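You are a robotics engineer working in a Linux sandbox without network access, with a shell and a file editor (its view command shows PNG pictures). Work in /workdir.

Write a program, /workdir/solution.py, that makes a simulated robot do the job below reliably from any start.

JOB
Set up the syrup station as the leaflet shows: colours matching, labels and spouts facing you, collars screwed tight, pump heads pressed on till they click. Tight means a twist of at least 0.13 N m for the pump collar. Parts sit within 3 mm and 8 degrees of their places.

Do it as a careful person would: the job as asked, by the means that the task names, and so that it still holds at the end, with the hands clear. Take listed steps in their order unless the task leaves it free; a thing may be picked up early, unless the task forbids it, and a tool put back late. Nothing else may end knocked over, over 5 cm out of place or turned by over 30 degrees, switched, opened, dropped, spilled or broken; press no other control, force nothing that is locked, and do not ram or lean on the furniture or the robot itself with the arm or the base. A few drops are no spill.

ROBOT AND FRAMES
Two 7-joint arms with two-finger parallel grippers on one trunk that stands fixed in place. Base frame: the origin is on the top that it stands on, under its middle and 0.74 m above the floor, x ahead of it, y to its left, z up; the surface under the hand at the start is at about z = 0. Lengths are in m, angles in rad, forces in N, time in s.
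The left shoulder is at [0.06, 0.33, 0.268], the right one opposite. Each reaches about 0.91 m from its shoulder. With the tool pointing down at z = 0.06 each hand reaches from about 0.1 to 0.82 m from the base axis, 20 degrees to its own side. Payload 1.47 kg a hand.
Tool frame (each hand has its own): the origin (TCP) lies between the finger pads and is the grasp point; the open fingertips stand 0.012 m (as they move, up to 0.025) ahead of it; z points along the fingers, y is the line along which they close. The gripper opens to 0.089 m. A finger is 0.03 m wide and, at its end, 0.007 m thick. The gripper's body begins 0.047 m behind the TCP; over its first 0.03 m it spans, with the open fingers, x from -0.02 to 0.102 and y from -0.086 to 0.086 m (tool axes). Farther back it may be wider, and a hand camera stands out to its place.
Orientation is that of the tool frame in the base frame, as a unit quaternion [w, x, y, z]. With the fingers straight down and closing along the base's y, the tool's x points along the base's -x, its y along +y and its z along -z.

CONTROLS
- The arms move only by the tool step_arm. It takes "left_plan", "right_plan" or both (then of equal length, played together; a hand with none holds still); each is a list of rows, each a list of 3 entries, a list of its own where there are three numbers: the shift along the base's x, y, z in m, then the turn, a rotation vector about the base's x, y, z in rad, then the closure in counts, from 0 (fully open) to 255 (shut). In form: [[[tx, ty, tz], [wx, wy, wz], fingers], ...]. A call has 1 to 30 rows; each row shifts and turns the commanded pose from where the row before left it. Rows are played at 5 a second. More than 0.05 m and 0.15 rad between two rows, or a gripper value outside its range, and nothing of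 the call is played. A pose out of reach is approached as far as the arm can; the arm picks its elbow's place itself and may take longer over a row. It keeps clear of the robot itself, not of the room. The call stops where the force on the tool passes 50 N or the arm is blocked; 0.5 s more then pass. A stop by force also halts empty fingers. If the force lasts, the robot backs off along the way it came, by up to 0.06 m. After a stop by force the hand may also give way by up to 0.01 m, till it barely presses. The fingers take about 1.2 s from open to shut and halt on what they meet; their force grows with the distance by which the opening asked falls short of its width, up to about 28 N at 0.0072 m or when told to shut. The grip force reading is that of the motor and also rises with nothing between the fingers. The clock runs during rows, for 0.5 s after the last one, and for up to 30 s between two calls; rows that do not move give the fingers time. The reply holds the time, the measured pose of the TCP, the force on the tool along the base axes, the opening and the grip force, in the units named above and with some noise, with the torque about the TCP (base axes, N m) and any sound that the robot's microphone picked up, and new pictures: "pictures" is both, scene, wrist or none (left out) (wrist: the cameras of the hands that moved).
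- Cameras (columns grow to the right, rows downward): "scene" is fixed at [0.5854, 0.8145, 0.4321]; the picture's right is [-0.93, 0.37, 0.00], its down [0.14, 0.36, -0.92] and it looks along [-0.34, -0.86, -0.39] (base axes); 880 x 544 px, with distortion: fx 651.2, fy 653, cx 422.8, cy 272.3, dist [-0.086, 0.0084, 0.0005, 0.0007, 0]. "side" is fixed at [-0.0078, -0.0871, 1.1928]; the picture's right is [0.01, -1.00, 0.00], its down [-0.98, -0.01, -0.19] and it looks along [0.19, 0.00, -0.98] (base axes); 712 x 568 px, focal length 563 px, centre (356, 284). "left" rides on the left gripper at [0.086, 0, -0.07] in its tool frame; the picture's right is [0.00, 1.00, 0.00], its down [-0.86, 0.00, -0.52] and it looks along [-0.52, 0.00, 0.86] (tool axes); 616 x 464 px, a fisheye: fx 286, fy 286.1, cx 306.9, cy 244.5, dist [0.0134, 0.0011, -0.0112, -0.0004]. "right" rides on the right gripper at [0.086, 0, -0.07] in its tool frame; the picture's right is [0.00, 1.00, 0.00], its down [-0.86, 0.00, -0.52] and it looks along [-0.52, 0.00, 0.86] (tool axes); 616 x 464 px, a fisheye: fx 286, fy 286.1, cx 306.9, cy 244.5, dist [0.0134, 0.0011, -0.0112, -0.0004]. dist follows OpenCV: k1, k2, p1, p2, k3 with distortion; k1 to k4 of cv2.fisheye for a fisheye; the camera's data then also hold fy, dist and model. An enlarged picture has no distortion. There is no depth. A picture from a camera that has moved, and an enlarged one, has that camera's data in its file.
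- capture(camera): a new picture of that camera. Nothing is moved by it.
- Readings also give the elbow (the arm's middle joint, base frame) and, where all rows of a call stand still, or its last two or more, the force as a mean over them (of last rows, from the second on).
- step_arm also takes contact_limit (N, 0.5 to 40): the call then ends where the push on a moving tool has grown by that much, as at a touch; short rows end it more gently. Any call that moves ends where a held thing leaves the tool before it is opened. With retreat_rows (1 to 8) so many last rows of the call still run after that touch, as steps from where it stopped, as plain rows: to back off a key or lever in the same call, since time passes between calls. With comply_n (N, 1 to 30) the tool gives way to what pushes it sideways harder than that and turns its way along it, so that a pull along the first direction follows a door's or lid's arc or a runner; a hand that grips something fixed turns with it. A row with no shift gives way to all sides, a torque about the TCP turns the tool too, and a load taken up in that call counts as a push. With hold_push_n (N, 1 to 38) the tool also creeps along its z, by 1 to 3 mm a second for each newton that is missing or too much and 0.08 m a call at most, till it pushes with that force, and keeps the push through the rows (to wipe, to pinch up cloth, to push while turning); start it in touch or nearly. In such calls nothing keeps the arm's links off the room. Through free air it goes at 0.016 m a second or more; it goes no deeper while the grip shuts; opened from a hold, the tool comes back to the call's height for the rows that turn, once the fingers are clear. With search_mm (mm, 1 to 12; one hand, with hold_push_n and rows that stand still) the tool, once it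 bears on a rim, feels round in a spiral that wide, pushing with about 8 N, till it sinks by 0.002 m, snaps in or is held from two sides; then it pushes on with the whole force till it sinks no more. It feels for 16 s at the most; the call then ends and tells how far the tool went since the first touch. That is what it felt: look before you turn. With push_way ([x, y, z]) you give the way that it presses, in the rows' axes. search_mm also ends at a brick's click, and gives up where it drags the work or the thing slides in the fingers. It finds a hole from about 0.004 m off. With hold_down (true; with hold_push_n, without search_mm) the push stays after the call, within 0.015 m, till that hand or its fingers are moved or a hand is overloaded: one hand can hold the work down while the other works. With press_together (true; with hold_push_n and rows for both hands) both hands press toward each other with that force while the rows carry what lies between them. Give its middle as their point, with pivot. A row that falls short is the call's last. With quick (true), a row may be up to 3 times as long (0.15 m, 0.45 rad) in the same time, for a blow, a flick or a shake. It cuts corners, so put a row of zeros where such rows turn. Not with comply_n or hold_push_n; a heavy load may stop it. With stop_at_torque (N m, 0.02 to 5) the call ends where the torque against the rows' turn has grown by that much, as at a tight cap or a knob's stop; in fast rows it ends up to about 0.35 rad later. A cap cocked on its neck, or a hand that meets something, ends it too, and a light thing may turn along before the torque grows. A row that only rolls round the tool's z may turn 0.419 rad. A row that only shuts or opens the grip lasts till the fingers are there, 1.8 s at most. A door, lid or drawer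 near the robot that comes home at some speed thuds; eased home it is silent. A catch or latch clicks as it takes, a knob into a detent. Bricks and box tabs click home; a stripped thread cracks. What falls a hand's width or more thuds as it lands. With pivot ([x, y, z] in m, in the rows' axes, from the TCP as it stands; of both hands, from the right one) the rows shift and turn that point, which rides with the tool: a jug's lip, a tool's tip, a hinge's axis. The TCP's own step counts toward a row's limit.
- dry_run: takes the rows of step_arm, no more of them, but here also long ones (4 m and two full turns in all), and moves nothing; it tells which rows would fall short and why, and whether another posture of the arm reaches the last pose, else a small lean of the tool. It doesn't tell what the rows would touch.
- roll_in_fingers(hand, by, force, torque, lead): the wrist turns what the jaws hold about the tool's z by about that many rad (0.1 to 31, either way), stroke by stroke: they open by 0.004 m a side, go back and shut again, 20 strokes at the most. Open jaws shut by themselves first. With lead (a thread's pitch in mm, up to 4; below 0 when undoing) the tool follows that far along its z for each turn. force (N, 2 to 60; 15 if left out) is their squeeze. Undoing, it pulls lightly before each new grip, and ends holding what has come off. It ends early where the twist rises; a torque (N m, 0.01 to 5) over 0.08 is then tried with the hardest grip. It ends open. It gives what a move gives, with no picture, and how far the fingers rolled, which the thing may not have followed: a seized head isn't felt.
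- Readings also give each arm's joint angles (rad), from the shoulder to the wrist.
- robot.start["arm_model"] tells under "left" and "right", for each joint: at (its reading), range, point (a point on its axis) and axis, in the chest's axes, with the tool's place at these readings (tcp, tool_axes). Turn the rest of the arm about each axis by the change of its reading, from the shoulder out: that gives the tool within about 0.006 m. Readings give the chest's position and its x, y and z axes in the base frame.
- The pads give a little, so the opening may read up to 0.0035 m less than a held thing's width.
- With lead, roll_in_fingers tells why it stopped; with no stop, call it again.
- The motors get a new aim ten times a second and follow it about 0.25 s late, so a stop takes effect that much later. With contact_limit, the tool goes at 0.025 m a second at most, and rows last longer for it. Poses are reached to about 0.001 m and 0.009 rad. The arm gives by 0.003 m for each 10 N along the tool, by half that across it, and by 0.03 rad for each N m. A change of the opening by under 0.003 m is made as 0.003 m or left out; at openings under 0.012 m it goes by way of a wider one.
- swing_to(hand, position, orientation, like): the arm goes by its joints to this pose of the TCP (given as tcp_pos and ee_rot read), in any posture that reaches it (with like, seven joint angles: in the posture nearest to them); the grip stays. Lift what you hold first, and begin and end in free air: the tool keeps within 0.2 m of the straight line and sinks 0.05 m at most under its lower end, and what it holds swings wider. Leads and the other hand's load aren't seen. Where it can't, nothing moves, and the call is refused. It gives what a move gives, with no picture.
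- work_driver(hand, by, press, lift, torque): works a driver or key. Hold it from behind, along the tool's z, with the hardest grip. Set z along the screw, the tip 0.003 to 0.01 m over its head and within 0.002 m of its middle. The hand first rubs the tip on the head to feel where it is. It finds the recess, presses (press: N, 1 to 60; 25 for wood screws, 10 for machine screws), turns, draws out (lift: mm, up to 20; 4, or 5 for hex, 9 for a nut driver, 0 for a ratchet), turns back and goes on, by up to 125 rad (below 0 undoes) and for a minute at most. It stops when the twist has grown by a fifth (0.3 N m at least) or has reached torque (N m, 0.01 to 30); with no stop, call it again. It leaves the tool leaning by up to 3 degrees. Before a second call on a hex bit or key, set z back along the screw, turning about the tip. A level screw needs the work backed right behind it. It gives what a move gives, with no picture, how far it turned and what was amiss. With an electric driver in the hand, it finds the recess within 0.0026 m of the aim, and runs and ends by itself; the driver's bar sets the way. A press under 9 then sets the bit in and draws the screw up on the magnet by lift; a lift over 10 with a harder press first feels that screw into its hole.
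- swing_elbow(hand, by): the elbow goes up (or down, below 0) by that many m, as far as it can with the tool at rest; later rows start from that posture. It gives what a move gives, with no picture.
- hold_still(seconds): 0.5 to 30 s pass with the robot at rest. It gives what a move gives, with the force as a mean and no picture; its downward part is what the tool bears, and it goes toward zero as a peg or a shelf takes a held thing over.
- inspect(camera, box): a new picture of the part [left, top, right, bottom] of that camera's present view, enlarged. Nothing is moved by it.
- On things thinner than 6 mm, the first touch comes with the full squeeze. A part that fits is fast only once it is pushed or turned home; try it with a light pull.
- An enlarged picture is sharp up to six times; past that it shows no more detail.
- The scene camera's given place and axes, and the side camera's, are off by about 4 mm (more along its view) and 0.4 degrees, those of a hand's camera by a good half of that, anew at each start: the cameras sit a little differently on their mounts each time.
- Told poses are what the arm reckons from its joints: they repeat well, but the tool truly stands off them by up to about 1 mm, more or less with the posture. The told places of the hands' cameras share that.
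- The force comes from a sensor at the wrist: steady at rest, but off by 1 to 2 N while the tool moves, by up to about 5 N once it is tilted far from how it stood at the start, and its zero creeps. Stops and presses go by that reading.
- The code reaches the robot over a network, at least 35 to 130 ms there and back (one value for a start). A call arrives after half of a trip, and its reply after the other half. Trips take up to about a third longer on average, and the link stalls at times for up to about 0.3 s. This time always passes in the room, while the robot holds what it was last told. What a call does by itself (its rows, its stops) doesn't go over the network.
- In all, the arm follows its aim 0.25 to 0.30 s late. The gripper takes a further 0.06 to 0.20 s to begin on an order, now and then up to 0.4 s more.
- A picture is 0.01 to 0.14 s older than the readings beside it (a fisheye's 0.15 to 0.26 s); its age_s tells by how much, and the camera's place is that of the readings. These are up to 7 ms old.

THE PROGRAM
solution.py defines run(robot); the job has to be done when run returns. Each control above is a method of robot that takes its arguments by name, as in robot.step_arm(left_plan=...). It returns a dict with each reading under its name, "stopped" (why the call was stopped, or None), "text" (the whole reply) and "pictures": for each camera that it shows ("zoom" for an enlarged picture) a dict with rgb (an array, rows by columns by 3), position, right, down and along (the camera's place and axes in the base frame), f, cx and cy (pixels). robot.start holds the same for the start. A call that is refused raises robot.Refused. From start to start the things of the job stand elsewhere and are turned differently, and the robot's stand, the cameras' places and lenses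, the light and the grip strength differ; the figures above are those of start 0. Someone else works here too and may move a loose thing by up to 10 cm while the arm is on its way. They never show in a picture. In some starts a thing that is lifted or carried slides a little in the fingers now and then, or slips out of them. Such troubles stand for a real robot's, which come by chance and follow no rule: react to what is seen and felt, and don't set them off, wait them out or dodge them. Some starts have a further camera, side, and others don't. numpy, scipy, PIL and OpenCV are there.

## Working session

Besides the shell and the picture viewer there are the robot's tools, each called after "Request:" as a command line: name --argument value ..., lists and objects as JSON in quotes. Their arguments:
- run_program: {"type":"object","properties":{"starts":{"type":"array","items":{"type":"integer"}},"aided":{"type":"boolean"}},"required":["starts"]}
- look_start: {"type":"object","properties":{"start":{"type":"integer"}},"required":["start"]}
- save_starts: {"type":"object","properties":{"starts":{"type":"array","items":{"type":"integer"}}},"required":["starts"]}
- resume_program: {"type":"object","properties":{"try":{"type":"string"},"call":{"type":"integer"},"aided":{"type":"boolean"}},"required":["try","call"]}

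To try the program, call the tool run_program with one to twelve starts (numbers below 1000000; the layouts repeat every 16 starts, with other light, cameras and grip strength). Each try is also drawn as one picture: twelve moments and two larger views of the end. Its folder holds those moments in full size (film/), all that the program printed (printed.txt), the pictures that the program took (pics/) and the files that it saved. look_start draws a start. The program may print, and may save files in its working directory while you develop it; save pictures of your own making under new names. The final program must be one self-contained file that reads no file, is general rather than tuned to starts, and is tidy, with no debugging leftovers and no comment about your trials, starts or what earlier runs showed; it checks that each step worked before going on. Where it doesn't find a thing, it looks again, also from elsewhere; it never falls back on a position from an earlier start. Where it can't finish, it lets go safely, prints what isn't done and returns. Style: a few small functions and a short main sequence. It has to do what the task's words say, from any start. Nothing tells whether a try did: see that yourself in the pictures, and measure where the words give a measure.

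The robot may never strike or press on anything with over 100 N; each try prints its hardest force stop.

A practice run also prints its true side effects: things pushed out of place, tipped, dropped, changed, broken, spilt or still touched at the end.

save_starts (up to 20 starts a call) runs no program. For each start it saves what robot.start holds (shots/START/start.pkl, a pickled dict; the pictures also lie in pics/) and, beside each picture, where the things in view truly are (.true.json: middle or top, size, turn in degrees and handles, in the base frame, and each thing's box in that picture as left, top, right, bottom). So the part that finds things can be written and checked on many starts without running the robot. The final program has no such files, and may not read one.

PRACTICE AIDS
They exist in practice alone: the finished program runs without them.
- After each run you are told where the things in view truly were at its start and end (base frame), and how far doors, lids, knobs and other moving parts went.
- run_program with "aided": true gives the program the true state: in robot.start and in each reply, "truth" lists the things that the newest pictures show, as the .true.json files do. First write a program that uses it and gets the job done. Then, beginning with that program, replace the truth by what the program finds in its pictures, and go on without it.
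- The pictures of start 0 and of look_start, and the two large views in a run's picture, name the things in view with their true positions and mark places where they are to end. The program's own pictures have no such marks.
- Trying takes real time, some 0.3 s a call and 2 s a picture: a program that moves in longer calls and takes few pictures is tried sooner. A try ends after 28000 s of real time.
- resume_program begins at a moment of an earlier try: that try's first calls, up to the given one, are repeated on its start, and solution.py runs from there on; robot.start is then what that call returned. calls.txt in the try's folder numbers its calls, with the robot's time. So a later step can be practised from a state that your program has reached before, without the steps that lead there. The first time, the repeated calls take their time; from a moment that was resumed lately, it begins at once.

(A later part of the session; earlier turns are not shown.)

```bash
. /workdir/dev/env; cd /workdir; cat src/4_*.py src/5_*.py
```

```text
# ---------------------------------------------------------------- pictures

def camera_pose(picture):
    T = np.eye(4)
    T[:3] = np.array([picture[key] for key in ("right", "down", "along", "position")]).T
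    return T


class View:
    """A picture of a hand's camera, the camera's pose, and the solids that block its sight."""

    def __init__(self, picture, camera, blinds, mount=None):
        self.picture, self.camera, self.blinds, self.tones = picture, camera, blinds, {}
        self.mount = camera if mount is None else mount
        self.eye = camera[:3, 3]
        self.size = np.array(picture["rgb"].shape[1::-1])

    def project(self, points):
        lens, local = self.picture, (points - self.eye) @ self.camera[:3, :3]
        if lens.get("model") == "fisheye":
            reach = np.hypot(local[..., :1], local[..., 1:2]) + 1e-9
            angle = np.arctan2(reach, local[..., 2:])
            flat = local[..., :2] / reach * angle * np.polyval([*lens["dist"][::-1], 1], np.minimum(angle, 1.2) ** 2)
        else:
            flat = local[..., :2] / np.maximum(local[..., 2:], 1e-3)
        return flat * [lens["f"], lens.get("fy", lens["f"])] + [lens["cx"], lens["cy"]]

    def shows(self, points, others=()):
        """Which points lie inside the picture with nothing known in front of them."""
        pixels, rays = self.project(points), (points - self.eye) / norm(points - self.eye, axis=-1, keepdims=True)
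        seen = ((pixels > 3) & (pixels < self.size - 3)).all(-1) & (rays @ self.mount[:3, 2] > 0.52)
        for solid in [*self.blinds, *others]:
            centre = solid.frame[:3, 3] - self.eye
            near = seen & ((rays @ centre) ** 2 > centre @ centre - solid.half @ solid.half)
            if near.any():
                seen[near] = ~solid.hides(points[near], self.eye)
        return seen

    @cached_property
    def rgb(self):
        return cv2.GaussianBlur(self.picture["rgb"].astype(np.float32), (0, 0), 0.8)

    def tone(self, name):
        if name not in self.tones:
            self.tones[name] = likeness(self.rgb, name)
        return self.tones[name]


def likeness(rgb, tone):
    """How much each pixel looks like this tone; 0.3 and more above the surroundings is a clear likeness."""
    red, green, blue = np.moveaxis(np.log(rgb + 8), 2, 0)
    warm, sallow = red - green - 0.18, green - blue - 0.19
    if tone == "cool":
        return 2 * np.clip(blue - red, -0.6, 0)
    hues = {"red": warm - sallow, "green": np.minimum(-warm, sallow - warm), "yellow": sallow - 2 * np.abs(warm)}
    coloured = np.clip(np.max(list(hues.values()), 0) - 0.15, 0, 0.3)
    if tone == "wood":
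        return np.clip(2.5 * (warm + sallow), 0, 0.7) * (1 - coloured / 0.3)
    if tone == "dark":
        return -np.maximum(red, green) - 2 * coloured
    return 1.5 * blue - 0.5 * red if tone == "white" else np.clip(hues[tone] - 0.1, 0, 0.6)


def sample(image, pixels):
    return cv2.remap(image, (pixels - 0.5).astype(np.float32), None, cv2.INTER_LINEAR, borderMode=cv2.BORDER_REPLICATE)


def spots(scene, view, thing, rest):
    """Poses on the table at which the picture has the tone and shape of a thing that rests this way, the best first."""
    solids, skin = [solid.moved(rest) for solid in SHAPES[thing.kind]], apply(rest, skin_of(thing.kind))
    size, height = norm(skin[:, :2], axis=1).max(), skin[:, 2].max()
    cell = np.clip(size / 20, 0.003, 0.01)
    square = lambda half: np.stack(np.meshgrid(*[cell * np.arange(-int(half / cell), int(half / cell) + 1)] * 2, 0), -1)[:, :, 0]
    table, patch = square(0.5) + view.eye * [1, 1, 0], square(size + 5 * cell)
    table[..., 2] = scene.ground(thing, table)
    layers, tone, others = {}, view.tone("dark" if thing.kind == "grate" else thing.tone), scene.cover(thing)
    for level in (0.1 * height, 0.8 * height):
        points = table + [0, 0, level]
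        seen = view.shows(points, others) & (norm(table - view.eye, axis=2) < 0.66 + size)
        layers[level] = np.float32(np.dstack([seen * sample(tone, view.project(points)), seen]))
    yaws, contrasts = np.arange(0, 2 * np.pi / (SYMMETRY.get(thing.kind, 1) if upright(rest) else 1) - 0.1, 0.2), []
    for yaw in yaws:
        gaps = {level: gap(apply(pose(z=level, yaw=-yaw), patch), solids) / cell for level in layers}
        means = []
        for low, high in ((-np.inf, 0.3), (1, 4)):
            kernels = {level: np.float32((low < gaps[level]) & (gaps[level] < high)) for level in layers}
            sums = sum(cv2.filter2D(layers[level], -1, kernels[level], borderType=cv2.BORDER_CONSTANT) for level in layers)
            shown = sums[..., 1] / sum(kernel.sum() for kernel in kernels.values())
            means.append((sums[..., 0] / (sums[..., 1] + 1e-3), shown))
        (inside, shown), (around, shown_around) = means
        contrasts.append((inside - around) * (shown > 0.6) * (shown_around > 0.35) * np.sqrt(np.abs(shown)))
    best, turn = np.max(contrasts, 0), np.argmax(contrasts, 0)
    peaks = np.argwhere((best == maximum_filter(best, int(min(size, 0.035) / cell) + 5)) & (best > 0.05))
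    return [pose(*table[i, j], yaws[turn[i, j]]) @ rest for i, j in sorted(peaks, key=lambda peak: -best[tuple(peak)])]


def trace(polygon, eye, spacing):
    """Points round a closed polygon, evenly spaced as seen from the eye, and its direction at each."""
    sides, rays = np.roll(polygon, -1, 0) - polygon, polygon - eye
    lengths = norm(np.cross(sides, rays), axis=1) / norm(rays, axis=1) + 1e-12
    stops = np.arange(spacing / 2, lengths.sum(), spacing)
    side = np.searchsorted(np.cumsum(lengths), stops)
    ways = sides[side] / lengths[side, None]
    return polygon[side] + ways * (stops - np.cumsum(lengths)[side] + lengths[side])[:, None], ways


def outline(view, kind, T, others):
    """Points on the lines that a thing at pose T shows, their pixels and normals, and how much each counts without the tone."""
    solids = [solid.moved(T) for solid in SHAPES[kind]]
    spacing = max(norm(solids[0].half) / 30, 0.001)
    flatten = lambda points: (local := (points - view.eye) @ view.camera[:3, :3])[:, :2] / np.maximum(local[:, 2:], 0.01)
    clouds = [solid.corners() for solid in solids[:OUTLINED[kind]]]
    hulls = [ConvexHull(flatten(cloud), qhull_options="QJ") for cloud in clouds]
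    lines = []
    for cloud, hull in zip(clouds, hulls):
        points, ways = trace(cloud[hull.vertices], view.eye, spacing)
        free = view.shows(points, solids[OUTLINED[kind]:] if kind == "bottle" else ())
        for other in hulls:
            free &= other is hull or (np.c_[flatten(points), free] @ other.equations.T).max(1) > -1e-4
        lines.append((points[free], ways[free], np.full(free.sum(), float(kind == "pump"))))
    for rim in RIMS.get(kind, ()):
        points, ways = trace(rim.moved(T).ring(*rim.profile[-1])[::-1], view.eye, spacing)
        free = view.shows(points + 0.001 * (up := (T @ rim.at)[:3, 2]), solids) & ((view.eye - points) @ up > 0)
        lines.append((points[free], ways[free], np.full(free.sum(), np.inf if hulls else 0.4)))
    points, ways, credit = (np.concatenate(column) for column in zip(*lines))
    seen = view.shows(points, others)
    pixels = view.project(points[seen])
    normals = (view.project((points + 1e-4 * ways)[seen]) - pixels)[:, ::-1] * [1, -1]
    return apply(inverse(T), points[seen]), pixels, normals / (norm(normals, axis=1, keepdims=True) + 1e-12), credit[seen]


def edge_strength(view, tone, pixels, normals, credit, span):
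    """How clear an edge, with the tone on its inner side, lies at each half pixel across the outline."""
    probes = pixels[:, None] + np.arange(-span - 3, span + 3.1, 0.5)[:, None] * normals[:, None]
    rgb, tone = sample(view.rgb, probes), sample(view.tone(tone), probes)
    change = norm(rgb[:, 8:-4] - rgb[:, 4:-8], axis=2) / (norm(rgb[:, 8:-4] + rgb[:, 4:-8], axis=2) / 2 + 20)
    return np.sqrt(change) * np.clip(credit[:, None] + (tone[:, :-12] - tone[:, 12:]) / 0.25, 0, 1)


def search(strength, slopes, scale):
    """The step that brings the most points onto edges, by rounds of ever closer random guesses."""
    random, middle = np.random.default_rng(0), strength.shape[1] // 2
    steps = np.zeros((1, len(slopes)))
    for size in np.geomspace(1, 0.04, 6):
        steps = random.choice(steps, 1500) + scale * size * random.normal(size=(1500, len(slopes)))
        blurred = gaussian_filter(np.clip(strength - 0.15, 0, 0.25), (0, 1 + size * middle / 12))
        score = blurred[np.arange(len(blurred)), np.clip(middle + 2 * steps @ slopes, 0, 2 * middle).round().astype(int)].mean(1)
        steps = steps[np.argsort(0.004 * (steps ** 2).sum(1) - score / (score.max() + 1e-9))[:30]]
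    return steps[0]


def nearest_edges(strength):
    """The offset (pixels) of the edge that each point most likely belongs to, and how clear that edge is."""
    offsets, rows = (np.arange(strength.shape[1]) - strength.shape[1] // 2) / 2, np.arange(len(strength))
    peaks = (strength >= maximum_filter(strength, (1, 5))) * strength
    best = (peaks * np.exp(-(offsets / offsets[-1]) ** 2))[:, 1:-1].argmax(1) + 1
    before, at, after = (strength[rows, best + k] for k in (-1, 0, 1))
    shift = np.clip((after - before) / (2 * at - before - after + 1e-6), -1, 1) / 4
    return offsets[best] + shift, np.clip((peaks[rows, best] - 0.15) / 0.15, 0, 1)


def fit(views, thing, start, freedom, others=(), pivot=None, slop=np.zeros(6)):
    """Moves a thing from its start pose till its outline lies on the pictures' edges.

    freedom is the scatter of its pose along and about the pivot's axes, slop that of the camera on its mount.
    Gives the pose, the share of its outline in view that was found, and the correction of the mount.
    """
    pivot = pose(*start[:3, 3]) if pivot is None else pivot
    scatter, state = np.r_[freedom, slop], np.zeros(12)
    near = max(1.0, 0.0007 * views[0].picture["f"] / norm(start[:3, 3] - views[0].eye))

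    def posed(state, view):
        shift = view.mount @ inverse(nudge((state * scatter)[6:])) @ inverse(view.mount)
        return shift @ pivot @ nudge((state * scatter)[:6]) @ inverse(pivot) @ start

    def across(view):
        points, pixels, normals, credit = outline(view, thing.kind, posed(state, view), others)
        moved = np.array([view.project(apply(posed(state + 1e-3 * unit, view), points)) for unit in np.eye(12)])
        return pixels, normals, credit, ((moved - pixels) * normals).sum(2) / 1e-3, points

    for scale, tolerance in ((1, 0), (0.25, 0), (0, 1.5 * near), (0, near), (0, 0.7 * near)):
        lines = [across(view) for view in views]
        slopes = np.hstack([line[3] for line in lines])
        if slopes.shape[1] < 12:
            return start, 0.0, np.eye(4)
        span = np.ceil(3 * scale * norm(slopes, axis=0).max() + 2 * tolerance + 1)
        strength = np.vstack([edge_strength(view, thing.tone, *line[:3], span) for view, line in zip(views, lines) if len(line[0])])
        if scale:
            state += search(strength, slopes, scale)
            continue
        (offsets, clear), step = nearest_edges(strength), np.zeros(12)
        for _ in range(4):
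            weights = clear / (1 + ((offsets - step @ slopes) / tolerance) ** 2) ** 2 / tolerance ** 2 / 4
            step = np.linalg.solve(slopes * weights @ slopes.T + np.eye(12), slopes * weights @ offsets - state)
        state += step
    ends = tray_ends(thing.kind, np.vstack([line[4] for line in lines])).any(0)  # these tell where it lies lengthwise
    share = np.average(clear * (np.abs(offsets - step @ slopes) < near), weights=np.where(ends, np.clip((~ends).sum() / (ends.sum() + 1), 1, 4), 1))
    return pivot @ nudge((state * scatter)[:6]) @ inverse(pivot) @ start, share, nudge((state * scatter)[6:])


# ---------------------------------------------------------------- the room and the ways through it

TABLE = block(2000, 2000, -200, 0)
WALLS = [Solid((430, -2000, 0), (900, 2000, 2000)), Solid((-1400, -2000, 0), (-900, 2000, 2000)),
         Solid((-2000, 870, 0), (900, 1400, 2000)), Solid((-2000, -1400, 0), (900, -870, 2000))]
WORK_AREA = Solid((-370, -600, -1000), (330, 600, 1000))
VIEW_HEIGHT = 0.36
CHANCE = np.random.default_rng(0)
BERTH = 25  # the extra room (mm) that one arm gives to the links of the other


class Scene:
    """What is known of the room: the two arms and the things of the job."""

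    def __init__(self, robot):
        self.robot = robot
        self.arms = [Arm(robot, side) for side in SHOULDERS]
        self.rack, self.stand, self.leaflet = Thing("rack"), Thing("stand"), Thing("leaflet")
        pan = Thing("pan", self.rack, RECESS)
        self.grate = Thing("grate", pan, pose(z=0.004))
        bottles = [Thing("bottle", self.rack, pocket, colour) for pocket, colour in zip(POCKETS, COLOURS)]
        self.pumps = [Thing("pump", bottle, pose(z=0.122)) for bottle in bottles]
        collars = [Thing("collar", pump, pose(z=-0.01)) for pump in self.pumps]
        heads = [Thing("head", collar, pose(z=0.0375), colour) for collar, colour in zip(collars, COLOURS)]
        self.steps = [[pan], [self.grate], bottles, self.pumps, collars, heads]
        self.things = [self.rack, self.stand, self.leaflet, *bottles, self.grate, pan, *self.pumps, *heads, *collars]
        self.active = min(self.arms, key=lambda arm: abs(arm.tool[1, 3]))
        self.tried, self.parked = [], {}

    def other(self, arm):
        return self.arms[arm is self.arms[0]]

    def holder(self, thing):
        return next((arm for arm in self.arms if arm.load is thing), None)

    def update(self, thing, T):
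        """Notes where a thing is. What stands in it goes along."""
        shift, news = None if thing.pose is None else T @ inverse(thing.pose), not thing.found
        thing.pose, thing.found = T, True
        for rider in self.things:
            if rider.base is thing and rider.placed:
                self.update(rider, shift @ rider.pose)
        if thing is self.rack and news:
            self.parked = {self.other(arm): arm.body(berths(self, arm)[0], BERTH) for arm in self.arms}
        if thing is self.stand:
            for pump, holder in zip(self.pumps, HOLDERS):
                if shift is None or pump.found and upright(pump.pose) and not pump.placed and not self.holder(pump):
                    self.update(pump, T @ holder if shift is None else shift @ pump.pose)

    def doubt(self, thing):
        """Notes that a thing is not where it was thought to be. If it has its place in the rack, that may have moved."""
        (self.rack if thing.placed else thing).found = False

    def solids(self, but=()):
        return [solid for thing in self.things if thing.found and thing not in but for solid in thing.solids()]

    def cover(self, *but):
        """The solids that may hide a thing."""
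        return [solid for solid in self.solids(but) if solid.frame[2, 3] > 0.006]

    def ground(self, thing, points):
        """The height at which a thing would lie at these points: a small part may be on the stand, or have fallen on the rack."""
        supports = self.stand.solids()[:1]
        if thing.upset:
            supports = self.stand.solids()[:2] + self.rack.solids() + (self.grate.solids() if self.grate.placed else [])
        tops = [solid.bounds[1, 2] * (solid.distance(points * [1, 1, 0] + solid.frame[:3, 3] * [0, 0, 1]) < 0.003)
                for solid in supports if thing.kind in (*ROUND, "head")]
        return np.max([0 * points[..., 2], *tops], 0)

    def fixtures(self):
        """The table, the robot's trunk, and the bounds that the arms keep within: narrow ones till the rack is found."""
        frames = [pose(0.2, y) for y in (-0.25, 0.25)] if self.rack.pose is None else [self.rack.pose]
        return [TABLE, *BARRED, *MAST, *PLUGS, *(wall.moved(frame) for frame in frames for wall in WALLS)]

    def partner(self, arm, margin=0):
        """The solids of the other arm as it stands."""
        return self.other(arm).body(self.other(arm).joints, margin)

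    def free_height(self):
        """The height above which nothing on the table is in the way, apart from the leaflet."""
        tops = [thing.skin()[:, 2].max() for thing in self.things if thing.placed]
        return max([0.14, *tops]) + 0.025


def sag(load):
    """How far a load's end may hang down between the jaws."""
    return 0.04 if load and load.kind in TRAYS else 0


def outer_skin(arm):
    """Points on the hand and on what it holds, in the tool frame."""
    held = [apply(arm.grasp, skin_of(arm.load.kind))] if arm.load else []
    return np.vstack([hand_skin(round(arm.width, 3))] + held)


def waypoints(arm, goal, count=500):
    """Postures to pass through on the way to the goal: raised, drawn in and rolled by chance, with the load upright."""
    seeds = arm.joints + np.clip(CHANCE.uniform(-0.4, 1.4, (count, 1)), 0, 1) * (goal - arm.joints)
    seeds[:, 6] = CHANCE.choice([*np.linspace(-2.6, 2.6, 12), *[arm.joints[6], goal[6]] * 8], count)
    tools = arm.forward(seeds)[0]
    held, last = (arm.grasp, arm.forward(goal[None])[0][0] @ arm.grasp) if arm.load else (np.eye(4), UNDER)
    tools[:, :3, :3] = Rotation.from_rotvec(np.cross((tools @ held)[:, :3, 2], last[:3, 2])).as_matrix() @ tools[:, :3, :3]
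    reach = tools[:, :2, 3] - SHOULDERS[arm.side]
    radius = 0.17 + 0.6 * CHANCE.random((count, 1)) ** 2
    tools[:, :2, 3] -= reach * np.maximum(0, 1 - radius / norm(reach, axis=1, keepdims=True))
    tools[:, 2, 3] = CHANCE.uniform(0.22, 0.64, count)
    joints, slack = arm.solve(tools, seeds)
    return joints[slack > 0.1]


def subdivide(start, end, step):
    return np.linspace(start, end, int(np.abs((end - start) * [1, 1, 1, 1, 1, 1, 0.4]).max() / step) + 2)[1:]


def free_postures(scene, arm, goal):
    """A test of which rows of joint angles keep clear of everything and tip no bottle, as far as the ends of the way do."""
    level = scene.free_height() + sag(arm.load) - 0.025 if scene.leaflet.found else 0.27
    obstacles = [block(2000, 2000, 0, 1000 * level), *scene.fixtures(), *scene.solids([arm.load]), *scene.partner(arm, BERTH)]
    skin, ends = outer_skin(arm)[::3], np.array([arm.joints, goal])
    here, there = arm.gaps(ends, skin, obstacles)
    there[1:] = np.maximum(there[1:], 0.005)
    margins = np.minimum(np.minimum(here, there), 0.025) - 0.005
    lean = lambda joints: (arm.forward(joints)[0] @ arm.grasp)[:, 2, 2] if arm.load and arm.load.kind == "bottle" else np.ones(1)
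    lowest = lean(ends).min() - 0.07
    return lambda joints: (arm.gaps(joints, skin, obstacles) > margins).all(1) & (lean(joints) > lowest)


def routes(arm, goal, free):
    """Lists of joint angles that lead to the goal by free stretches, the shortest first."""
    def passable(start, end):
        samples = subdivide(start, end, 0.04)
        return all(free(part).all() for part in (samples[::-8], samples))

    if not free(goal[None]).all():
        return
    if passable(arm.joints, goal):
        yield [arm.joints, goal]
    stops = waypoints(arm, goal)
    stops = np.vstack([arm.joints, goal, stops[free(stops)]])
    lengths = norm((stops[:, None] - stops) * [3, 3, 1, 3, 1, 1, 1], axis=2) ** 1.3 + 4
    lengths[0, 1] = np.inf
    known = cache(lambda a, b: passable(stops[a], stops[b]))
    for _ in range(1200):
        before, way = dijkstra(lengths, indices=0, return_predecessors=True)[1], [1]
        if before[1] < 0:
            return
        while way[0]:
            way.insert(0, before[way[0]])
        if not (blocked := [edge for edge in pairwise(way) if not known(*edge)]):
            yield stops[way]
        for a, b in blocked or pairwise(way):
            lengths[a, b] = lengths[b, a] = np.inf
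            lengths[a] += 0.3
            lengths[:, b] += 0.3


def travel(scene, arm, goal):
    """Takes the arm through free air to these joint angles. Tells whether it found a way."""
    for refusals in range(3):
        way = next(islice(routes(arm, goal, free_postures(scene, arm, goal)), refusals, None), None)
        if way is None:
            break
        with suppress(scene.robot.Refused):
            for joints in np.vstack([subdivide(start, end, 1.3) for start, end in pairwise(way)]):
                arm.swing(joints)
            return True
    return False


def berths(scene, arm):
    """Joint angles that hold the hand high and out of the way, the furthest turned aside first."""
    postures = np.array([[-angle, 0.2, 0, 0.75, 0, 2.2, roll] for angle in np.radians([165, 130, 90, 60, 30, 0, -30])
                         for roll in sorted((1.9, -1.9), key=lambda roll: abs(roll - arm.joints[6]))])
    return postures[arm.gaps(postures, hand_skin(OPEN)[::5], scene.fixtures()).min(1) > 0.025]


def park(scene, arm):
    if not any(norm(joints - arm.joints) < 0.3 or travel(scene, arm, joints) for joints in berths(scene, arm)):
        raise Failed(f"the {arm.side} arm can't make room")


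def take_turn(scene, arm, joints):
    """Parks the other arm and takes this one to these joint angles. Tells whether it found a way."""
    park(scene, scene.other(arm))
    scene.active = arm
    return travel(scene, arm, joints)
```

```bash
. /workdir/dev/env; cd /workdir; cat src/6_*.py
```

```text
# ---------------------------------------------------------------- finding things

FLAT = np.array([0.008, 0.008, 0, 0, 0, 0.08])
# Ways in which a part may sit between the jaws: its tilt, its scatter, and how much better it has to suit the picture.
SLIDES = [(0, [0.0015, 0.001, 0.001, 0.003, 0.006, 0.005], 0), (0, [0.004, 0.001, 0.005, 0.003, 0.006, 0.005], 0.05)] + [
    (tilt, [0.004, 0.001, 0.005, 0.01, 0.08, 0.015], 0.1 + 0.1 * abs(tilt)) for tilt in (0, 0.25, -0.25, 0.5, -0.5)] + [
    (0, [0.012, 0.001, 0.002, 0.003, 0.006, 0.005], 0.12)]
MOUNT_SLOP = np.array([0.002, 0.002, 0.004, 0.005, 0.005, 0.005])
# The share of a thing's outline that has to be found.
SURE = {"pan": 0.6, "grate": 0.62, "bottle": 0.56, "pump": 0.68, "collar": 0.66, "head": 0.6}
REVERSED = [pose(yaw=np.pi)]
LOOKALIKES = {"rack": [*REVERSED, pose(0.0706, yaw=np.pi)], "stand": REVERSED, "grate": [pose(y=0.014), pose(y=-0.014)],
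              "bottle": [pose(yaw=np.pi / 6), pose(yaw=-np.pi / 6)]}
SPOUT = np.linspace([-0.018, 0, 0.02], [-0.048, 0, 0.02], 10)
SPOUT_TURNS = np.array([pose(yaw=yaw) for yaw in np.arange(14) * np.pi / 7])
SWEEP = np.vstack([*apply(SPOUT_TURNS, SPOUT), skin_of("head")])
PALM = Solid((-29, -54, -150), (25, 54, -47))
LABEL = np.array([[(-0.0285, y, z) for y in np.linspace(-0.015, 0.015, 11)] for z in np.arange(0.02, 0.09, 0.001)])
STRIPS = np.array([[(x, y, 0.01) for y in np.linspace(-0.1, 0.1, 41)] for x in (-0.012, -0.004, 0.004, 0.012, -0.05, -0.04, 0.04, 0.05)])
CELLS = np.array(list(product(np.arange(-0.14, 0.8, 0.04), np.arange(-0.86, 0.87, 0.04), [0.02])))


def photograph(scene, arm):
    arm.settle()
    picture = scene.robot.capture(camera=arm.side)["pictures"][arm.side]
    hand = [solid.grown(1.5) for solid in hand_solids(arm.width)[:7]] + [PALM]
    blinds = [solid.moved(arm.tool) for solid in hand] + arm.links(arm.joints)[:-7] + scene.partner(arm)
    return View(picture, camera_pose(picture) @ arm.mount_error, MAST + COLUMNS + blinds)


def enlarge(scene, arm, view, points):
    """The part of the view round these points, enlarged where that helps."""
    pixels = np.clip(view.project(points), 0, view.size)
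    middle, half = (pixels.min(0) + pixels.max(0)) / 2, max(0.55 * np.ptp(pixels, axis=0).max() + 14, 45)
    if half > 190:
        return view
    box = np.clip(np.r_[middle - half, middle + half], 0, np.tile(view.size, 2)).astype(int)
    picture = scene.robot.inspect(camera=arm.side, box=box.tolist())["pictures"]["zoom"]
    return View(picture, view.camera @ inverse(camera_pose(view.picture)) @ camera_pose(picture), view.blinds, view.camera)


def readings(scene, thing, T):
    """The poses that a thing which seems to be at T may have: resting there, turned another way, or the other way up."""
    if thing.placed or thing is scene.leaflet or thing.is_seat(T) or thing.kind == "pump" and upright(T):
        return [T]
    rest = rest_of(thing.kind, T).pose
    spot = T @ inverse(rest)
    spot = pose(*spot[:2, 3], scene.ground(thing, spot[:3, 3]), heading(spot))
    flips = [other.pose for other in RESTS[thing.kind] if other.pose is not rest and lying(other.pose) == lying(rest)]
    shifts = [np.eye(4), *(REVERSED if lying(rest) else LOOKALIKES.get(thing.kind, ()))]
    unsure = thing.kind == "head" or thing.upset and thing.kind not in TRAYS
    return [spot @ shift @ way for way in [rest, *flips * unsure] for shift in shifts]


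def match(scene, view, thing, T, freedom=FLAT):
    """The pose near T at which a resting thing suits the picture best, and the share of its outline found there."""
    fits = [fit([view], thing, start, freedom, scene.cover(thing))[:2] for start in readings(scene, thing, T)]
    return max(fits, key=lambda result: result[1] + 0.06 * (thing.found and result is fits[0]))


def trace_spout(scene, view, head, T, share):
    """Tries a head's spout all round: its disc suits the picture whichever way that points."""
    starts = [start for start in T @ SPOUT_TURNS if view.shows(apply(start, SPOUT), scene.cover(head)).mean() > 0.7]
    fits = [fit([view], head, start, FLAT * [0.3, 0.3, 0, 0, 0, 1.5], scene.cover(head))[:2] for start in starts]
    return max([(T, share)] + [result for result in fits if result[1] > max(share + 0.05, 0.65)], key=lambda result: result[1])


def locate(scene, arm, view, thing, T, freedom=FLAT, bar=0):
    """Measures a thing near the pose T in an enlarged picture. Tells whether it is there."""
    view = enlarge(scene, arm, view, apply(T, SWEEP if thing.kind == "head" else skin_of(thing.kind)))
    T, share = match(scene, view, thing, T, freedom)
    if thing.kind == "head" and 0.35 < share < 0.85 and not lying(T):
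        T, share = trace_spout(scene, view, thing, T, share)
    if there := share > max(SURE.get(thing.kind, 0.5) * (0.8 if thing.found else 1), bar):
        scene.update(thing, T)
        thing.share = share
    return there


def guesses(scene, view, thing):
    """Poses that are worth a closer look for a missing thing."""
    if thing is scene.leaflet:
        wide = np.array([0.03, 0.04, 0, 0, 0, 0.1])
        return [match(scene, view, thing, scene.rack.pose @ pose(0.29, y), wide)[0] for y in (0, -0.09, 0.09)]
    poses = [] if thing.pose is None else [thing.pose]
    if thing.setbacks and thing.base.found:
        poses.append(thing.loose())
    rests = [rest.pose for rest in RESTS[thing.kind] if upright(rest.pose) or thing.upset and lying(rest.pose)]
    if thing.kind == "pump":
        poses, rests = poses + [scene.stand.pose @ holder for holder in HOLDERS if scene.stand.found], rests[1:]
    area = [] if thing is scene.rack else [WORK_AREA.moved(scene.rack.pose)]
    for rest in rests:
        poses += [T for T in spots(scene, view, thing, rest) if not area or gap(T[:3, 3], area) < 0][:4]
    return poses


def is_dark(view, T):
    """Whether a tray at pose T is darker than what lies beside it, as the grate is and the pan is not."""
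    darkness = sample(view.tone("dark"), view.project(apply(T, STRIPS)))
    return np.median(darkness[:4]) > np.median(darkness[4:]) + 0.2


def in_sight(scene, view, thing, T):
    """How much of a thing at pose T the view shows, if no other thing is known to be there."""
    if thing.kind in TRAYS and is_dark(view, T) != (thing.kind == "grate"):
        return 0
    holders = thing.bases() if thing.is_seat(T) else [scene.stand] if thing.kind == "pump" else []
    riders = [other for other in scene.things if other.placed and thing in other.bases()]
    skin, others = apply(T, skin_of(thing.kind)), scene.cover(thing, *holders, *riders, *scene.pumps * (thing is scene.stand))
    shown = view.shows(skin, others)
    whole = thing.kind not in TRAYS or max(shown[end].mean() for end in tray_ends(thing.kind, skin_of(thing.kind))) > 0.7
    return shown.mean() * (whole and gap(skin, MAST + COLUMNS + others).min() > -0.004)


def look_for(scene, arm, view, thing):
    """Searches one picture for a missing thing."""
    matches = [match(scene, view, thing, guess) for guess in guesses(scene, view, thing)]
    for T, share in sorted(matches, key=lambda result: -result[1])[:4]:
        if share > 0.4 and in_sight(scene, view, thing, T) > 0.6 and locate(scene, arm, view, thing, T):
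            thing.placed, thing.faces = thing.is_seat(thing.pose), dict.fromkeys(FACES * (thing.kind == "bottle"), 0)
            return


def suspects(bottle):
    """The turns of those faces of a bottle that may still bear its label, the likeliest first."""
    ranked = sorted(bottle.faces, key=lambda turn: -bottle.faces[turn])
    return [turn for turn in ranked if bottle.faces[turn] > bottle.faces[ranked[0]] - 0.25]


def readable(scene, view, bottle):
    """Those suspects among a bottle's faces that the view shows well."""
    faces = {turn: bottle.pose @ pose(yaw=turn) for turn in suspects(bottle)}
    return [turn for turn, face in faces.items()
            if -(ray := view.eye - apply(face, LABEL[40])[5]) @ face[:3, 0] > 0.27 * norm(ray)
            and view.shows(apply(face, LABEL[15::10, ::2]), scene.cover(bottle)).mean() > 0.85]


def label_contrast(view, bottle, turn):
    """How much whiter the label's two bands are on a bottle's face than the colour below and between them."""
    rows = sample(view.tone("white") - view.tone(bottle.tone), view.project(apply(bottle.pose @ pose(yaw=turn), LABEL)))
    return max(min(np.percentile(rows[k + 10:k + 24], 30), np.percentile(rows[k + 43:k + 54], 30))
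               - max(rows[k:k + 5].mean(), np.percentile(rows[k + 26:k + 41], 25)) for k in range(0, 16, 2))


def take_label(bottle):
    """Turns a bottle's frame to the face that most likely bears its label."""
    bottle.pose, bottle.faces = bottle.pose @ pose(yaw=suspects(bottle)[0]), {}


def read_label(scene, arm, view, bottle):
    """Weighs the faces that the view shows, till only one is left."""
    if shown := readable(scene, view, bottle):
        view = enlarge(scene, arm, view, bottle.skin())
    for turn in shown:
        bottle.faces[turn] += label_contrast(view, bottle, turn) - 0.4
    if len(suspects(bottle)) == 1:
        take_label(bottle)


def unread(scene, things):
    return [thing for thing in things if thing.found and thing.faces and upright(thing.pose) and not scene.holder(thing)]


def scan(scene, arm, view, things):
    """Searches one picture for the missing things, for a better measure of the roughly known ones, and for labels."""
    for thing in things:
        if not thing.found and (scene.rack.found or thing is scene.rack):
            look_for(scene, arm, view, thing)
        elif thing.found and thing.share < 0.75 and not thing.placed and thing.kind != "pump" and not scene.holder(thing):
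            if norm(thing.pose[:3, 3] - view.eye) < 0.6 and in_sight(scene, view, thing, thing.pose) > 0.9:
                locate(scene, arm, view, thing, thing.pose, bar=thing.share)
    for bottle in unread(scene, things):
        read_label(scene, arm, view, bottle)


@cache
def viewpoints(arm):
    """Joint angles from which this hand can look over the table, and the views that it would have."""
    tools = np.array([downward(x, y, VIEW_HEIGHT, yaw) for x, y, yaw in product(
        np.arange(-0.1, 0.6, 0.12), np.arange(-0.66, 0.67, 0.12), np.arange(8) * np.pi / 4)])
    joints, slack = arm.solve(tools, arm.posture(tools, 0))
    blinds = [MAST + COLUMNS + [solid.moved(tool) for solid in hand_solids(OPEN)[:-2]] + arm.links(angles)[:-7]
              for tool, angles in zip(tools[slack > 0.25], joints[slack > 0.25])]
    return joints[slack > 0.25], [View(arm.lens, tool @ arm.mount, blind) for tool, blind in zip(tools[slack > 0.25], blinds)]


def choose_view(scene, arms, worth, used):
    """Takes one of the arms to the viewpoint, not yet used, whose view is worth most."""
    options = []
    for arm in arms:
        joints, views = viewpoints(arm)
        room = arm.gaps(joints, outer_skin(arm)[::5], scene.fixtures() + scene.solids([arm.load]) + scene.parked.get(arm, [])).min(1)
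        options += [(worth(view) * (1 if arm is scene.active else 0.7), arm, angles, view)
                    for angles, view, free in zip(joints, views, room > 0.04) if free and view not in used]
    for _, arm, angles, view in sorted(options, key=lambda option: -option[0])[:12]:
        used.append(view)
        if take_turn(scene, arm, angles):
            return
    raise Failed("there is no way to a place to look from")


def sought(scene, things):
    """How much each cell of the table is worth looking at for these things: most where they were last seen."""
    weights = np.zeros(len(CELLS))
    area = block(200, 400, -1000, 1000, at=pose(0.3)) if scene.rack.pose is None else WORK_AREA.moved(scene.rack.pose)
    for thing in things:
        if not thing.found:
            near = scene.rack.pose @ pose(0.29) if thing is scene.leaflet and scene.rack.found else thing.pose
            weights += 0.002 + (0 if near is None else 0.02 * (norm(CELLS[:, :2] - near[:2, 3], axis=1) < 0.15))
    return weights * (area.distance(CELLS) < 0)


def survey(scene, things, used):
    """Looks from a dozen places at most, till the things are found and the bottles' labels read."""
    interest = np.ones(len(CELLS))
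    for _ in range(12):
        if all(thing.found for thing in things) and not unread(scene, things):
            return
        view = photograph(scene, scene.active)
        scan(scene, scene.active, view, things)
        cover, bottles = scene.cover(), unread(scene, things)
        covered = lambda view: view.shows(CELLS, cover) * np.clip(3.5 - 5 * norm(CELLS - view.eye, axis=1), 0, 1)
        interest *= 1 - 0.85 * covered(view)
        weights = interest * sought(scene, things)
        if bottles or weights.any():
            choose_view(scene, scene.arms, lambda view: covered(view) @ weights + sum(
                len(readable(scene, view, bottle)) / len(suspects(bottle)) * (0.8 - norm(bottle.pose[:3, 3] - view.eye))
                for bottle in bottles), used)
    for bottle in unread(scene, things):
        take_label(bottle)


def find(scene, things):
    """Searches the table for those of the things that are missing, several times over if need be."""
    used = []
    for attempt in range(4):
        survey(scene, things, used)
        if not (missing := [thing for thing in things if not thing.found]):
            return
        print("Looking again for: " + ", ".join(map(str, missing)))
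        for thing in things:  # it may have fallen over, or one thing may have been taken for another
            thing.upset, thing.share = thing.upset or thing in missing, 0
            thing.found &= attempt != 1 or thing.placed or thing.base is None or bool(scene.holder(thing))
    raise Stuck("not found: " + ", ".join(map(str, missing)))


def calibrate(scene, arm):
    """Measures how a hand's camera sits on its mount, from pictures of the rack taken from three sides."""
    rack, views, used = scene.rack, [], []
    for count in range(6):
        choose_view(scene, [arm], lambda view: 3 + view.shows(rack.skin()[::9]).mean() - norm(view.eye - rack.pose[:3, 3]) - sum(
            0.5 * max(view.mount[:3, 0] @ earlier.mount[:3, 0] + 0.3, 0) for earlier in views), used)
        wide = photograph(scene, arm)
        views.append(enlarge(scene, arm, wide, rack.skin()))
        scan(scene, arm, wide, [scene.leaflet, scene.stand])
        T, share, error = fit(views[-3:], rack, rack.pose, FLAT, scene.cover(rack), slop=MOUNT_SLOP)
        if count >= 2 and share > 0.72:
            arm.mount_error, rack.share, scene.stand.share = error, share, 0
            return scene.update(rack, T)
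    rack.found = False
    raise Failed(f"the {arm.side} camera can't be set by the rack")


def review(scene, arm, view):
    """Checks that the loose things round the hand are still where they were."""
    for thing in scene.things:
        loose = thing.found and not thing.placed and thing is not arm.load and thing.kind not in ("pump", "leaflet")
        if loose and norm(thing.skin()[:, :2] - arm.tool[:2, 3], axis=1).min() < 0.15:
            if view.shows(thing.skin(), scene.cover(thing)).mean() > 0.6:
                thing.found = (fit([view], thing, thing.pose, FLAT / 3, scene.cover(thing))[1] > 0.5
                               or locate(scene, arm, view, thing, thing.pose))
    if missing := [str(thing) for thing in scene.things if not thing.found]:
        raise Failed("no longer in its place: " + ", ".join(missing))


def measure_load(scene, arm, view):
    """Measures how the held part sits: as it was last seen, as it was taken, or slid from there. Tells whether it showed."""
    thing, pads = arm.load, pose(z=fingertip(arm.width) - 0.006)
    view, best, best_share = enlarge(scene, arm, view, thing.skin()), None, 0.35
    ways = [(pads @ pose(pitch=tilt) @ inverse(pads) @ arm.first_grasp, *rest) for tilt, *rest in SLIDES]
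    for grasp, scatter, handicap in ways[:None if thing.kind in TRAYS else 3] + [(arm.grasp, SLIDES[0][1], 0.04)]:
        if best_share + handicap < 1:
            scatter = np.multiply(scatter, [1, 1, 1, 1, 1, 8 if thing.kind == "head" else 1])
            T, share, _ = fit([view], thing, arm.tool @ grasp, scatter, scene.cover(thing), arm.tool @ pads)
            if share - handicap > best_share:
                best, best_share = T, share - handicap
    if best is not None:
        thing.pose, arm.grasp = best, inverse(arm.tool) @ best
    return best is not None
```

```bash
. /workdir/dev/env; cd /workdir; cat src/7_*.py src/9_*.py
```

```text
# ---------------------------------------------------------------- choosing an arm, a grip and a way down

TOPS = {"pan": 0.004, "grate": 0.02, "head": 0.0275}  # where the shut fingertips meet a part's middle
ENTRY = {"pan": 0.002, "grate": 0.002, "bottle": 0.032, "pump": 0.088, "collar": 0.044, "head": 0.002}
PITCHES = (0, 0.25, -0.25, 0.4, -0.4, 0.55, -0.55, 0.7, -0.7)
SHIFTS = np.array([(0, 0, 0)] + [(reach * np.cos(angle), reach * np.sin(angle), 0)
                                 for reach in (0.05, 0.11) for angle in np.arange(8) * np.pi / 4])
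SWIVELS = np.array([0, 0.5, -0.5, 1, -1])
DETOUR = 6  # the cost of setting a part down on its way

Way = namedtuple("Way", "cost arm at grip depth hover joints")
NO_WAY = Way(np.inf, *[None] * 6)


def cheapest(ways):
    return min(ways, key=lambda way: way.cost, default=NO_WAY)


def grips(hold, pitches=PITCHES, frame=np.eye(4)):
    """Tool poses for a hold in the part's frame, each with its cost, the plainest first."""
    options = []
    for pitch, (ahead, aside), yaw in product(pitches, hold.places, np.radians(hold.yaws)):
        height = hold.tips + 0.008 * np.cos(pitch) + max(0.015 * abs(np.sin(pitch)) - hold.sink, 0)
        pads = pose(yaw=yaw) @ downward(ahead, aside, height, 0, pitch)
        cost = ((5 if hold.sink else 12) if ahead else 2.5) * abs(pitch) + 12 * abs(ahead) + (ahead > 0)
        options.append((cost, frame @ pads @ pose(z=0.008 - fingertip(hold.width))))
    return sorted(options, key=lambda option: option[0])


def approach(scene, arm, thing, at, grip, widths, depth, carry=True):
    """The best way down to a grip on a thing at a pose: from free air to depth above it, then straight down."""
    tool, part = at @ grip, apply(at, skin_of(thing.kind))
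    repeats = sum(np.exp(-norm((tool - T)[:3] * [0.5, 0.5, 0.5, 12]) ** 2) for used, T in scene.tried if used is arm)
    if repeats > 2.5 or norm(tool[:2, 3] - SHOULDERS[arm.side]) > 0.88:
        return NO_WAY
    nest = [] if misfit(at, thing.goal(), 0.025, np.pi) else thing.bases()
    hand = np.vstack([hand_skin(width) for width in widths])
    strangers = scene.fixtures() + scene.parked[arm] + scene.solids([thing, *nest])
    obstacles = strangers + [solid for base in nest for solid in base.solids()]
    own = [solid.moved(at) for solid in SHAPES[thing.kind]]
    if gaps(apply(tool, hand)[None], obstacles).min() < 0.002:
        return NO_WAY
    if arm.load is not thing and gap(apply(tool, hand_skin(max(widths))), own).min() < 0.001:
        return NO_WAY

    lift = max(scene.free_height() + sag(thing) - min(part[:, 2].min(), tool[2, 3] - 0.025), depth)
    paths = np.tile(tool, (len(SHIFTS), 5, 1, 1))
    paths[..., :3, 3] += np.array([1, 0.67, 0.33, 0, 0])[:, None] * (SHIFTS[:, None] + [0, 0, lift - depth])
    paths[:, :4, 2, 3] += depth
    seeds = np.vstack([arm.posture(paths[:, 0], swivel) for swivel in SWIVELS])
    hovers, slack = arm.solve(np.tile(paths[:, 0], (len(SWIVELS), 1, 1)), seeds)
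    lows, low_slack = arm.solve(np.tile(tool, (len(SWIVELS), 1, 1)), hovers[::len(SHIFTS)])
    lows, slack = lows.repeat(len(SHIFTS), 0), np.minimum(slack, low_slack.repeat(len(SHIFTS)))
    costs = (3 * np.maximum(0.5 - slack, 0) + 0.08 * np.abs(lows[:, 6]) + 0.5 * np.abs(hovers[:, 2])
             + 5 * np.tile(norm(SHIFTS, axis=1), len(SWIVELS)) + 1.5 * repeats)
    costs[(slack < 0.05) | (np.abs(hovers - lows).max(1) > 1.5)] = np.inf

    bearing = gaps(part[None], obstacles)[0] < 0.003
    bearing[0] = bearing[len(strangers):] = True
    best = NO_WAY
    for index in np.argsort(costs)[:30]:
        if costs[index] >= best.cost:
            break
        path = paths[index % len(SHIFTS)]
        room = np.minimum(gaps(apply(path, hand), obstacles), arm.link_gaps(np.linspace(hovers[index], lows[index], 5), obstacles))
        carried = gaps(apply(path[:4] @ inverse(tool), part), obstacles).min(0)
        carried[1:1 + len(BARRED)] += 0.02  # a part may come nearer to a column than a hand
        carried[len(strangers):] += 0.02 * thing.placed
        room = np.minimum(room.min(0), carried if carry else FAR)
        cost = costs[index] + 2 * norm(np.maximum(1 - room[~bearing] / 0.02, 0) ** 2)
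        if room.min() > 0.002 and cost < best.cost:
            best = Way(cost, arm, at, grip, depth, path[0], hovers[index])
    return best


def way_in(scene, arm, thing, grip):
    """The best way to bring a part to its place, with this grip on it."""
    hold, depth = HOLDS[thing.kind], 0.025 + ENTRY[thing.kind]
    lean = pose(0.003, pitch=-0.15) if thing.kind == "grate" else np.eye(4)  # its front runner is to hang into the pan
    seats = (raised(thing.goal(), hold.spare) @ lean @ turn for turn in turns(thing.kind))
    return cheapest(approach(scene, arm, thing, seat, grip, (hold.width, hold.release), depth) for seat in seats)


def counter_grip(kind, grip, width):
    """The plainest usual grip on a part that keeps clear of a hand which already has this grip on it, if there is one."""
    hold, giver = HOLDS[kind], [solid.moved(grip) for solid in hand_solids(width)]
    taker = np.vstack([hand_skin(hold.width), hand_skin(hold.opening)])
    return next((T for _, T in grips(hold, [0]) if gap(apply(T, taker), giver).min() > 0.002), None)


def onward_cost(scene, arm, thing, rest, grip):
    """What it costs to bring a part to its place from this grip: by way of the other hand if it is not upright."""
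    if not upright(rest.pose):
        arm, grip = scene.other(arm), counter_grip(thing.kind, grip, rest.hold.width)
    cost = np.inf if grip is None else way_in(scene, arm, thing, grip).cost
    return cost if cost < np.inf else DETOUR + 10 * (thing.kind == "pump")


def way_to_pick(scene, thing, at):
    """The best way to pick a part up from a pose, counting what it then costs to bring it to its place."""
    rest, best, onward = rest_of(thing.kind, at), NO_WAY, {}
    hold, depth = rest.hold, 0.1 if thing.kind == "pump" and upright(at) else 0.035
    for (cost, grip), arm in product(grips(hold, frame=inverse(rest.pose)), scene.arms):
        if cost >= best.cost:
            break
        way = approach(scene, arm, thing, at, grip, (hold.width, hold.opening), depth)
        cost += way.cost + (0 if arm is scene.active else 0.2)
        if cost < best.cost:
            key = arm, min(tuple((turn @ grip).round(3).flat) for turn in turns(thing.kind))
            onward[key] = onward.get(key) or onward_cost(scene, arm, thing, rest, grip)
            best = cheapest([best, way._replace(cost=cost + onward[key])])
    return best


def way_to_work(scene, thing, hold):
    """The best way to come straight down on a part, without lifting it."""
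    options = grips(hold._replace(places=[(0, 0)]), [0], inverse(rest_of(thing.kind, thing.pose).pose))
    return cheapest(approach(scene, arm, thing, thing.pose, grip, (hold.width, hold.opening), 0.03, carry=False)
                    for (_, grip), arm in product(options, scene.arms))


def way_to_shove(scene, thing):
    """A way to bring the shut fingertips down beside a part, and the shift with which they then shove it to more room."""
    skin = thing.skin()
    middle, floor = skin.mean(0), skin[:, 2].min() + 0.003
    others = [solid for solid in BARRED + MAST + PLUGS + scene.solids([thing]) if solid.bounds[1, 2] > floor]
    room = lambda shift: np.sqrt(np.abs(gaps(skin + np.outer([0.3, 0.6, 1], shift)[:, None], others))).sum()
    ranked = sorted(SHIFTS[1:9], key=room, reverse=True)
    for rank, lean in sorted(product(range(6), (0, 0.35, 0.7)), key=lambda option: option[0] + 6 * option[1]):
        forward = ranked[rank] / norm(ranked[rank])
        for _ in range(60 if lean else 20):
            toward, yaw, aside, z = CHANCE.uniform([-np.pi, -np.pi, -0.012, floor], [np.pi, np.pi, 0.012, floor + 0.01])
            x, y, _ = middle - forward * (((middle - skin) @ forward).max() + 0.02) + aside * np.cross(forward, [0, 0, 1])
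            grip = inverse(thing.pose) @ pose(x, y, z + 0.01 * lean, toward, lean) @ downward(0, 0, fingertip(0), yaw)
            for arm in scene.arms:
                ways = (approach(scene, arm, thing, pose(*share * forward) @ thing.pose, grip, [0], 0.04, carry=False)
                        for share in (0.07, 0.035, 0))
                if all((way := option).cost < np.inf for option in ways):
                    return way, 0.07 * forward
    return NO_WAY, None


def way_to_set_down(scene, arm):
    """A way to put the held part down where it can be taken with a better grip: a pump in the stand, others on the table."""
    thing, (rest, hold), area = arm.load, arm.rest, WORK_AREA.moved(scene.rack.pose)
    places = [pose(x, y, 0, yaw) @ rest for x, y, _ in sorted(CELLS, key=lambda cell: np.hypot(cell[0] - 0.25, cell[1]))
              for yaw in FACES]
    others, depth = TRUNK + scene.solids([thing]), 0.025
    if thing.kind == "pump" and upright(rest):
        places = [scene.stand.pose @ holder @ turn for turn in turns("pump") for holder in HOLDERS]
        others, depth = TRUNK + scene.solids([thing, scene.stand]), depth + ENTRY["pump"]
    free = (at for at in places if area.distance(part := apply(at, skin_of(thing.kind))).max() < -0.045
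            and gaps(part[None], others).min() > 0.025)
    ways = (approach(scene, arm, thing, raised(at, 0.008), inverse(arm.grasp), (hold.width, hold.release), depth)._replace(at=at)
            for at in islice(free, 240))  # the last of the way is gone by touch
    best = NO_WAY
    for way in islice((way for way in ways if way.cost < np.inf), 12):
        best = cheapest([best, way._replace(cost=way.cost + min(way_to_pick(scene, thing, way.at).cost, 2 * DETOUR))])
        if best.cost < 3:
            break
    return best


def any_posture(scene, arm, tool):
    """The easiest joint angles that hold the tool at a pose in free air, and their cost."""
    seeds = arm.posture(np.tile(tool, (60, 1, 1)), 0)
    seeds[:, 4:] = np.random.default_rng(0).uniform([-2.5, 0.3, -3], [2.5, 2.5, 3], (60, 3))
    joints, slack = arm.solve(np.tile(tool, (60, 1, 1)), seeds)
    room = arm.gaps(joints, hand_skin(OPEN)[::3], scene.fixtures() + scene.solids([arm.load])).min(1)
    costs = np.where((slack > 0.3) & (room > 0.03), norm(joints[:, [1, 4, 6]], axis=1), np.inf)
    return joints[costs.argmin()], costs.min()


def meeting(scene, giver, grip):
    """Joint angles for both arms at which the other hand stands 0.08 m short of this grip on the giver's load."""
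    taker, side, options = scene.other(giver), np.sign(SHOULDERS[giver.side][1]), []
    spins = np.array([nudge([0, 0, 0, *spin]) for spin in CHANCE.uniform(-np.pi, np.pi, (2000, 3))])
    inward = (spins @ inverse(giver.grasp))[:, :3, 2] @ [0.2, -side, -0.6] + (spins @ grip)[:, :3, 2] @ [0.2, side, -0.6]
    for spin in spins[np.argsort(-inward)[:30]]:
        at = pose(CHANCE.uniform(0.24, 0.38), 0, CHANCE.uniform(0.33, 0.42)) @ spin
        give, cost = any_posture(scene, giver, at @ inverse(giver.grasp))
        take, more = any_posture(scene, taker, at @ grip @ pose(z=-0.08))
        if taker.gaps(take[None], hand_skin(OPEN)[::3], giver.body(give, BERTH)).min() > 0.005:
            options.append((cost + more, give, take))
    cost, give, take = min(options, key=lambda option: option[0], default=(np.inf, None, None))
    if cost == np.inf:
        raise Failed(f"there is no room to turn the {giver.load} over")
    return give, take


# ---------------------------------------------------------------- the job

FINISHES = {"pan": bed_in, "grate": bed_in, "collar": screw, "head": press}


def get_bearings(scene):
    """Finds the rack and sets both hands' cameras by it."""
    for arm in scene.arms:
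        arm.move(raised(arm.tool, max(VIEW_HEIGHT - arm.tool[2, 3], 0)))
    waiting = [scene.active, scene.other(scene.active)]
    for _ in range(6):
        with suppress(Failed):
            find(scene, [scene.rack])
            calibrate(scene, waiting[0])
            waiting.pop(0)
        if not waiting:
            return
    raise Stuck("the cameras can't be set by the rack")


def advance(scene, part):
    """Does the next thing that a part needs: into a hand, the right way up, into its place, fast."""
    find(scene, scene.things)
    if arm := scene.holder(part):
        (put if upright(arm.rest.pose) else hand_over)(scene, arm)
    elif part.kind in TRAYS and part.upset and not part.is_seat(part.pose):
        feel_over(scene, part)
    elif not part.sits():
        (align if part.placed and part.kind == "head" else pick)(scene, part)
    else:
        if part.kind in FINISHES:
            FINISHES[part.kind](scene, part)
        part.done = part.sits()


def do_step(scene, parts):
    """Does one step of the leaflet. A part that gives trouble is tried again after the others."""
    for _ in range(25 * len(parts)):
        part = min(parts, key=lambda part: (part.done, not scene.holder(part), part.setbacks))
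        if part.done:
            return
        try:
            advance(scene, part)
        except Failed as trouble:
            print(f"Trying again: {trouble}")
            part.setbacks += 1
        for arm in scene.arms:
            withdraw(arm)
        if part.done:
            scene.tried.clear()
    raise Stuck(f"the {part} won't go into its place")


def finish(scene):
    """Puts down whatever is still held and takes the hands clear."""
    for arm in scene.arms:
        for _ in range(3):
            with suppress(Failed):
                if arm.load:
                    set_down(scene, arm)
            withdraw(arm)
        if arm.load:
            top = arm.aim
            arm.move(raised(top, -top[2, 3]), 0.002, contact_limit=4)
            let_go(arm, arm.rest.hold.release)
            arm.move(top, 0.01)
    for arm in (scene.active, scene.other(scene.active)):
        with suppress(Failed):
            park(scene, arm)


def run(robot):
    scene = Scene(robot)
    try:
        get_bearings(scene)
        for parts in scene.steps:
            do_step(scene, parts)
    except Stuck as trouble:
        print(f"Stopped: {trouble}")
    finish(scene)
    left = [str(part) for parts in scene.steps for part in parts if not part.done]
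    print("Not done: " + ", ".join(left) if left else "The syrup station is set up.")
```

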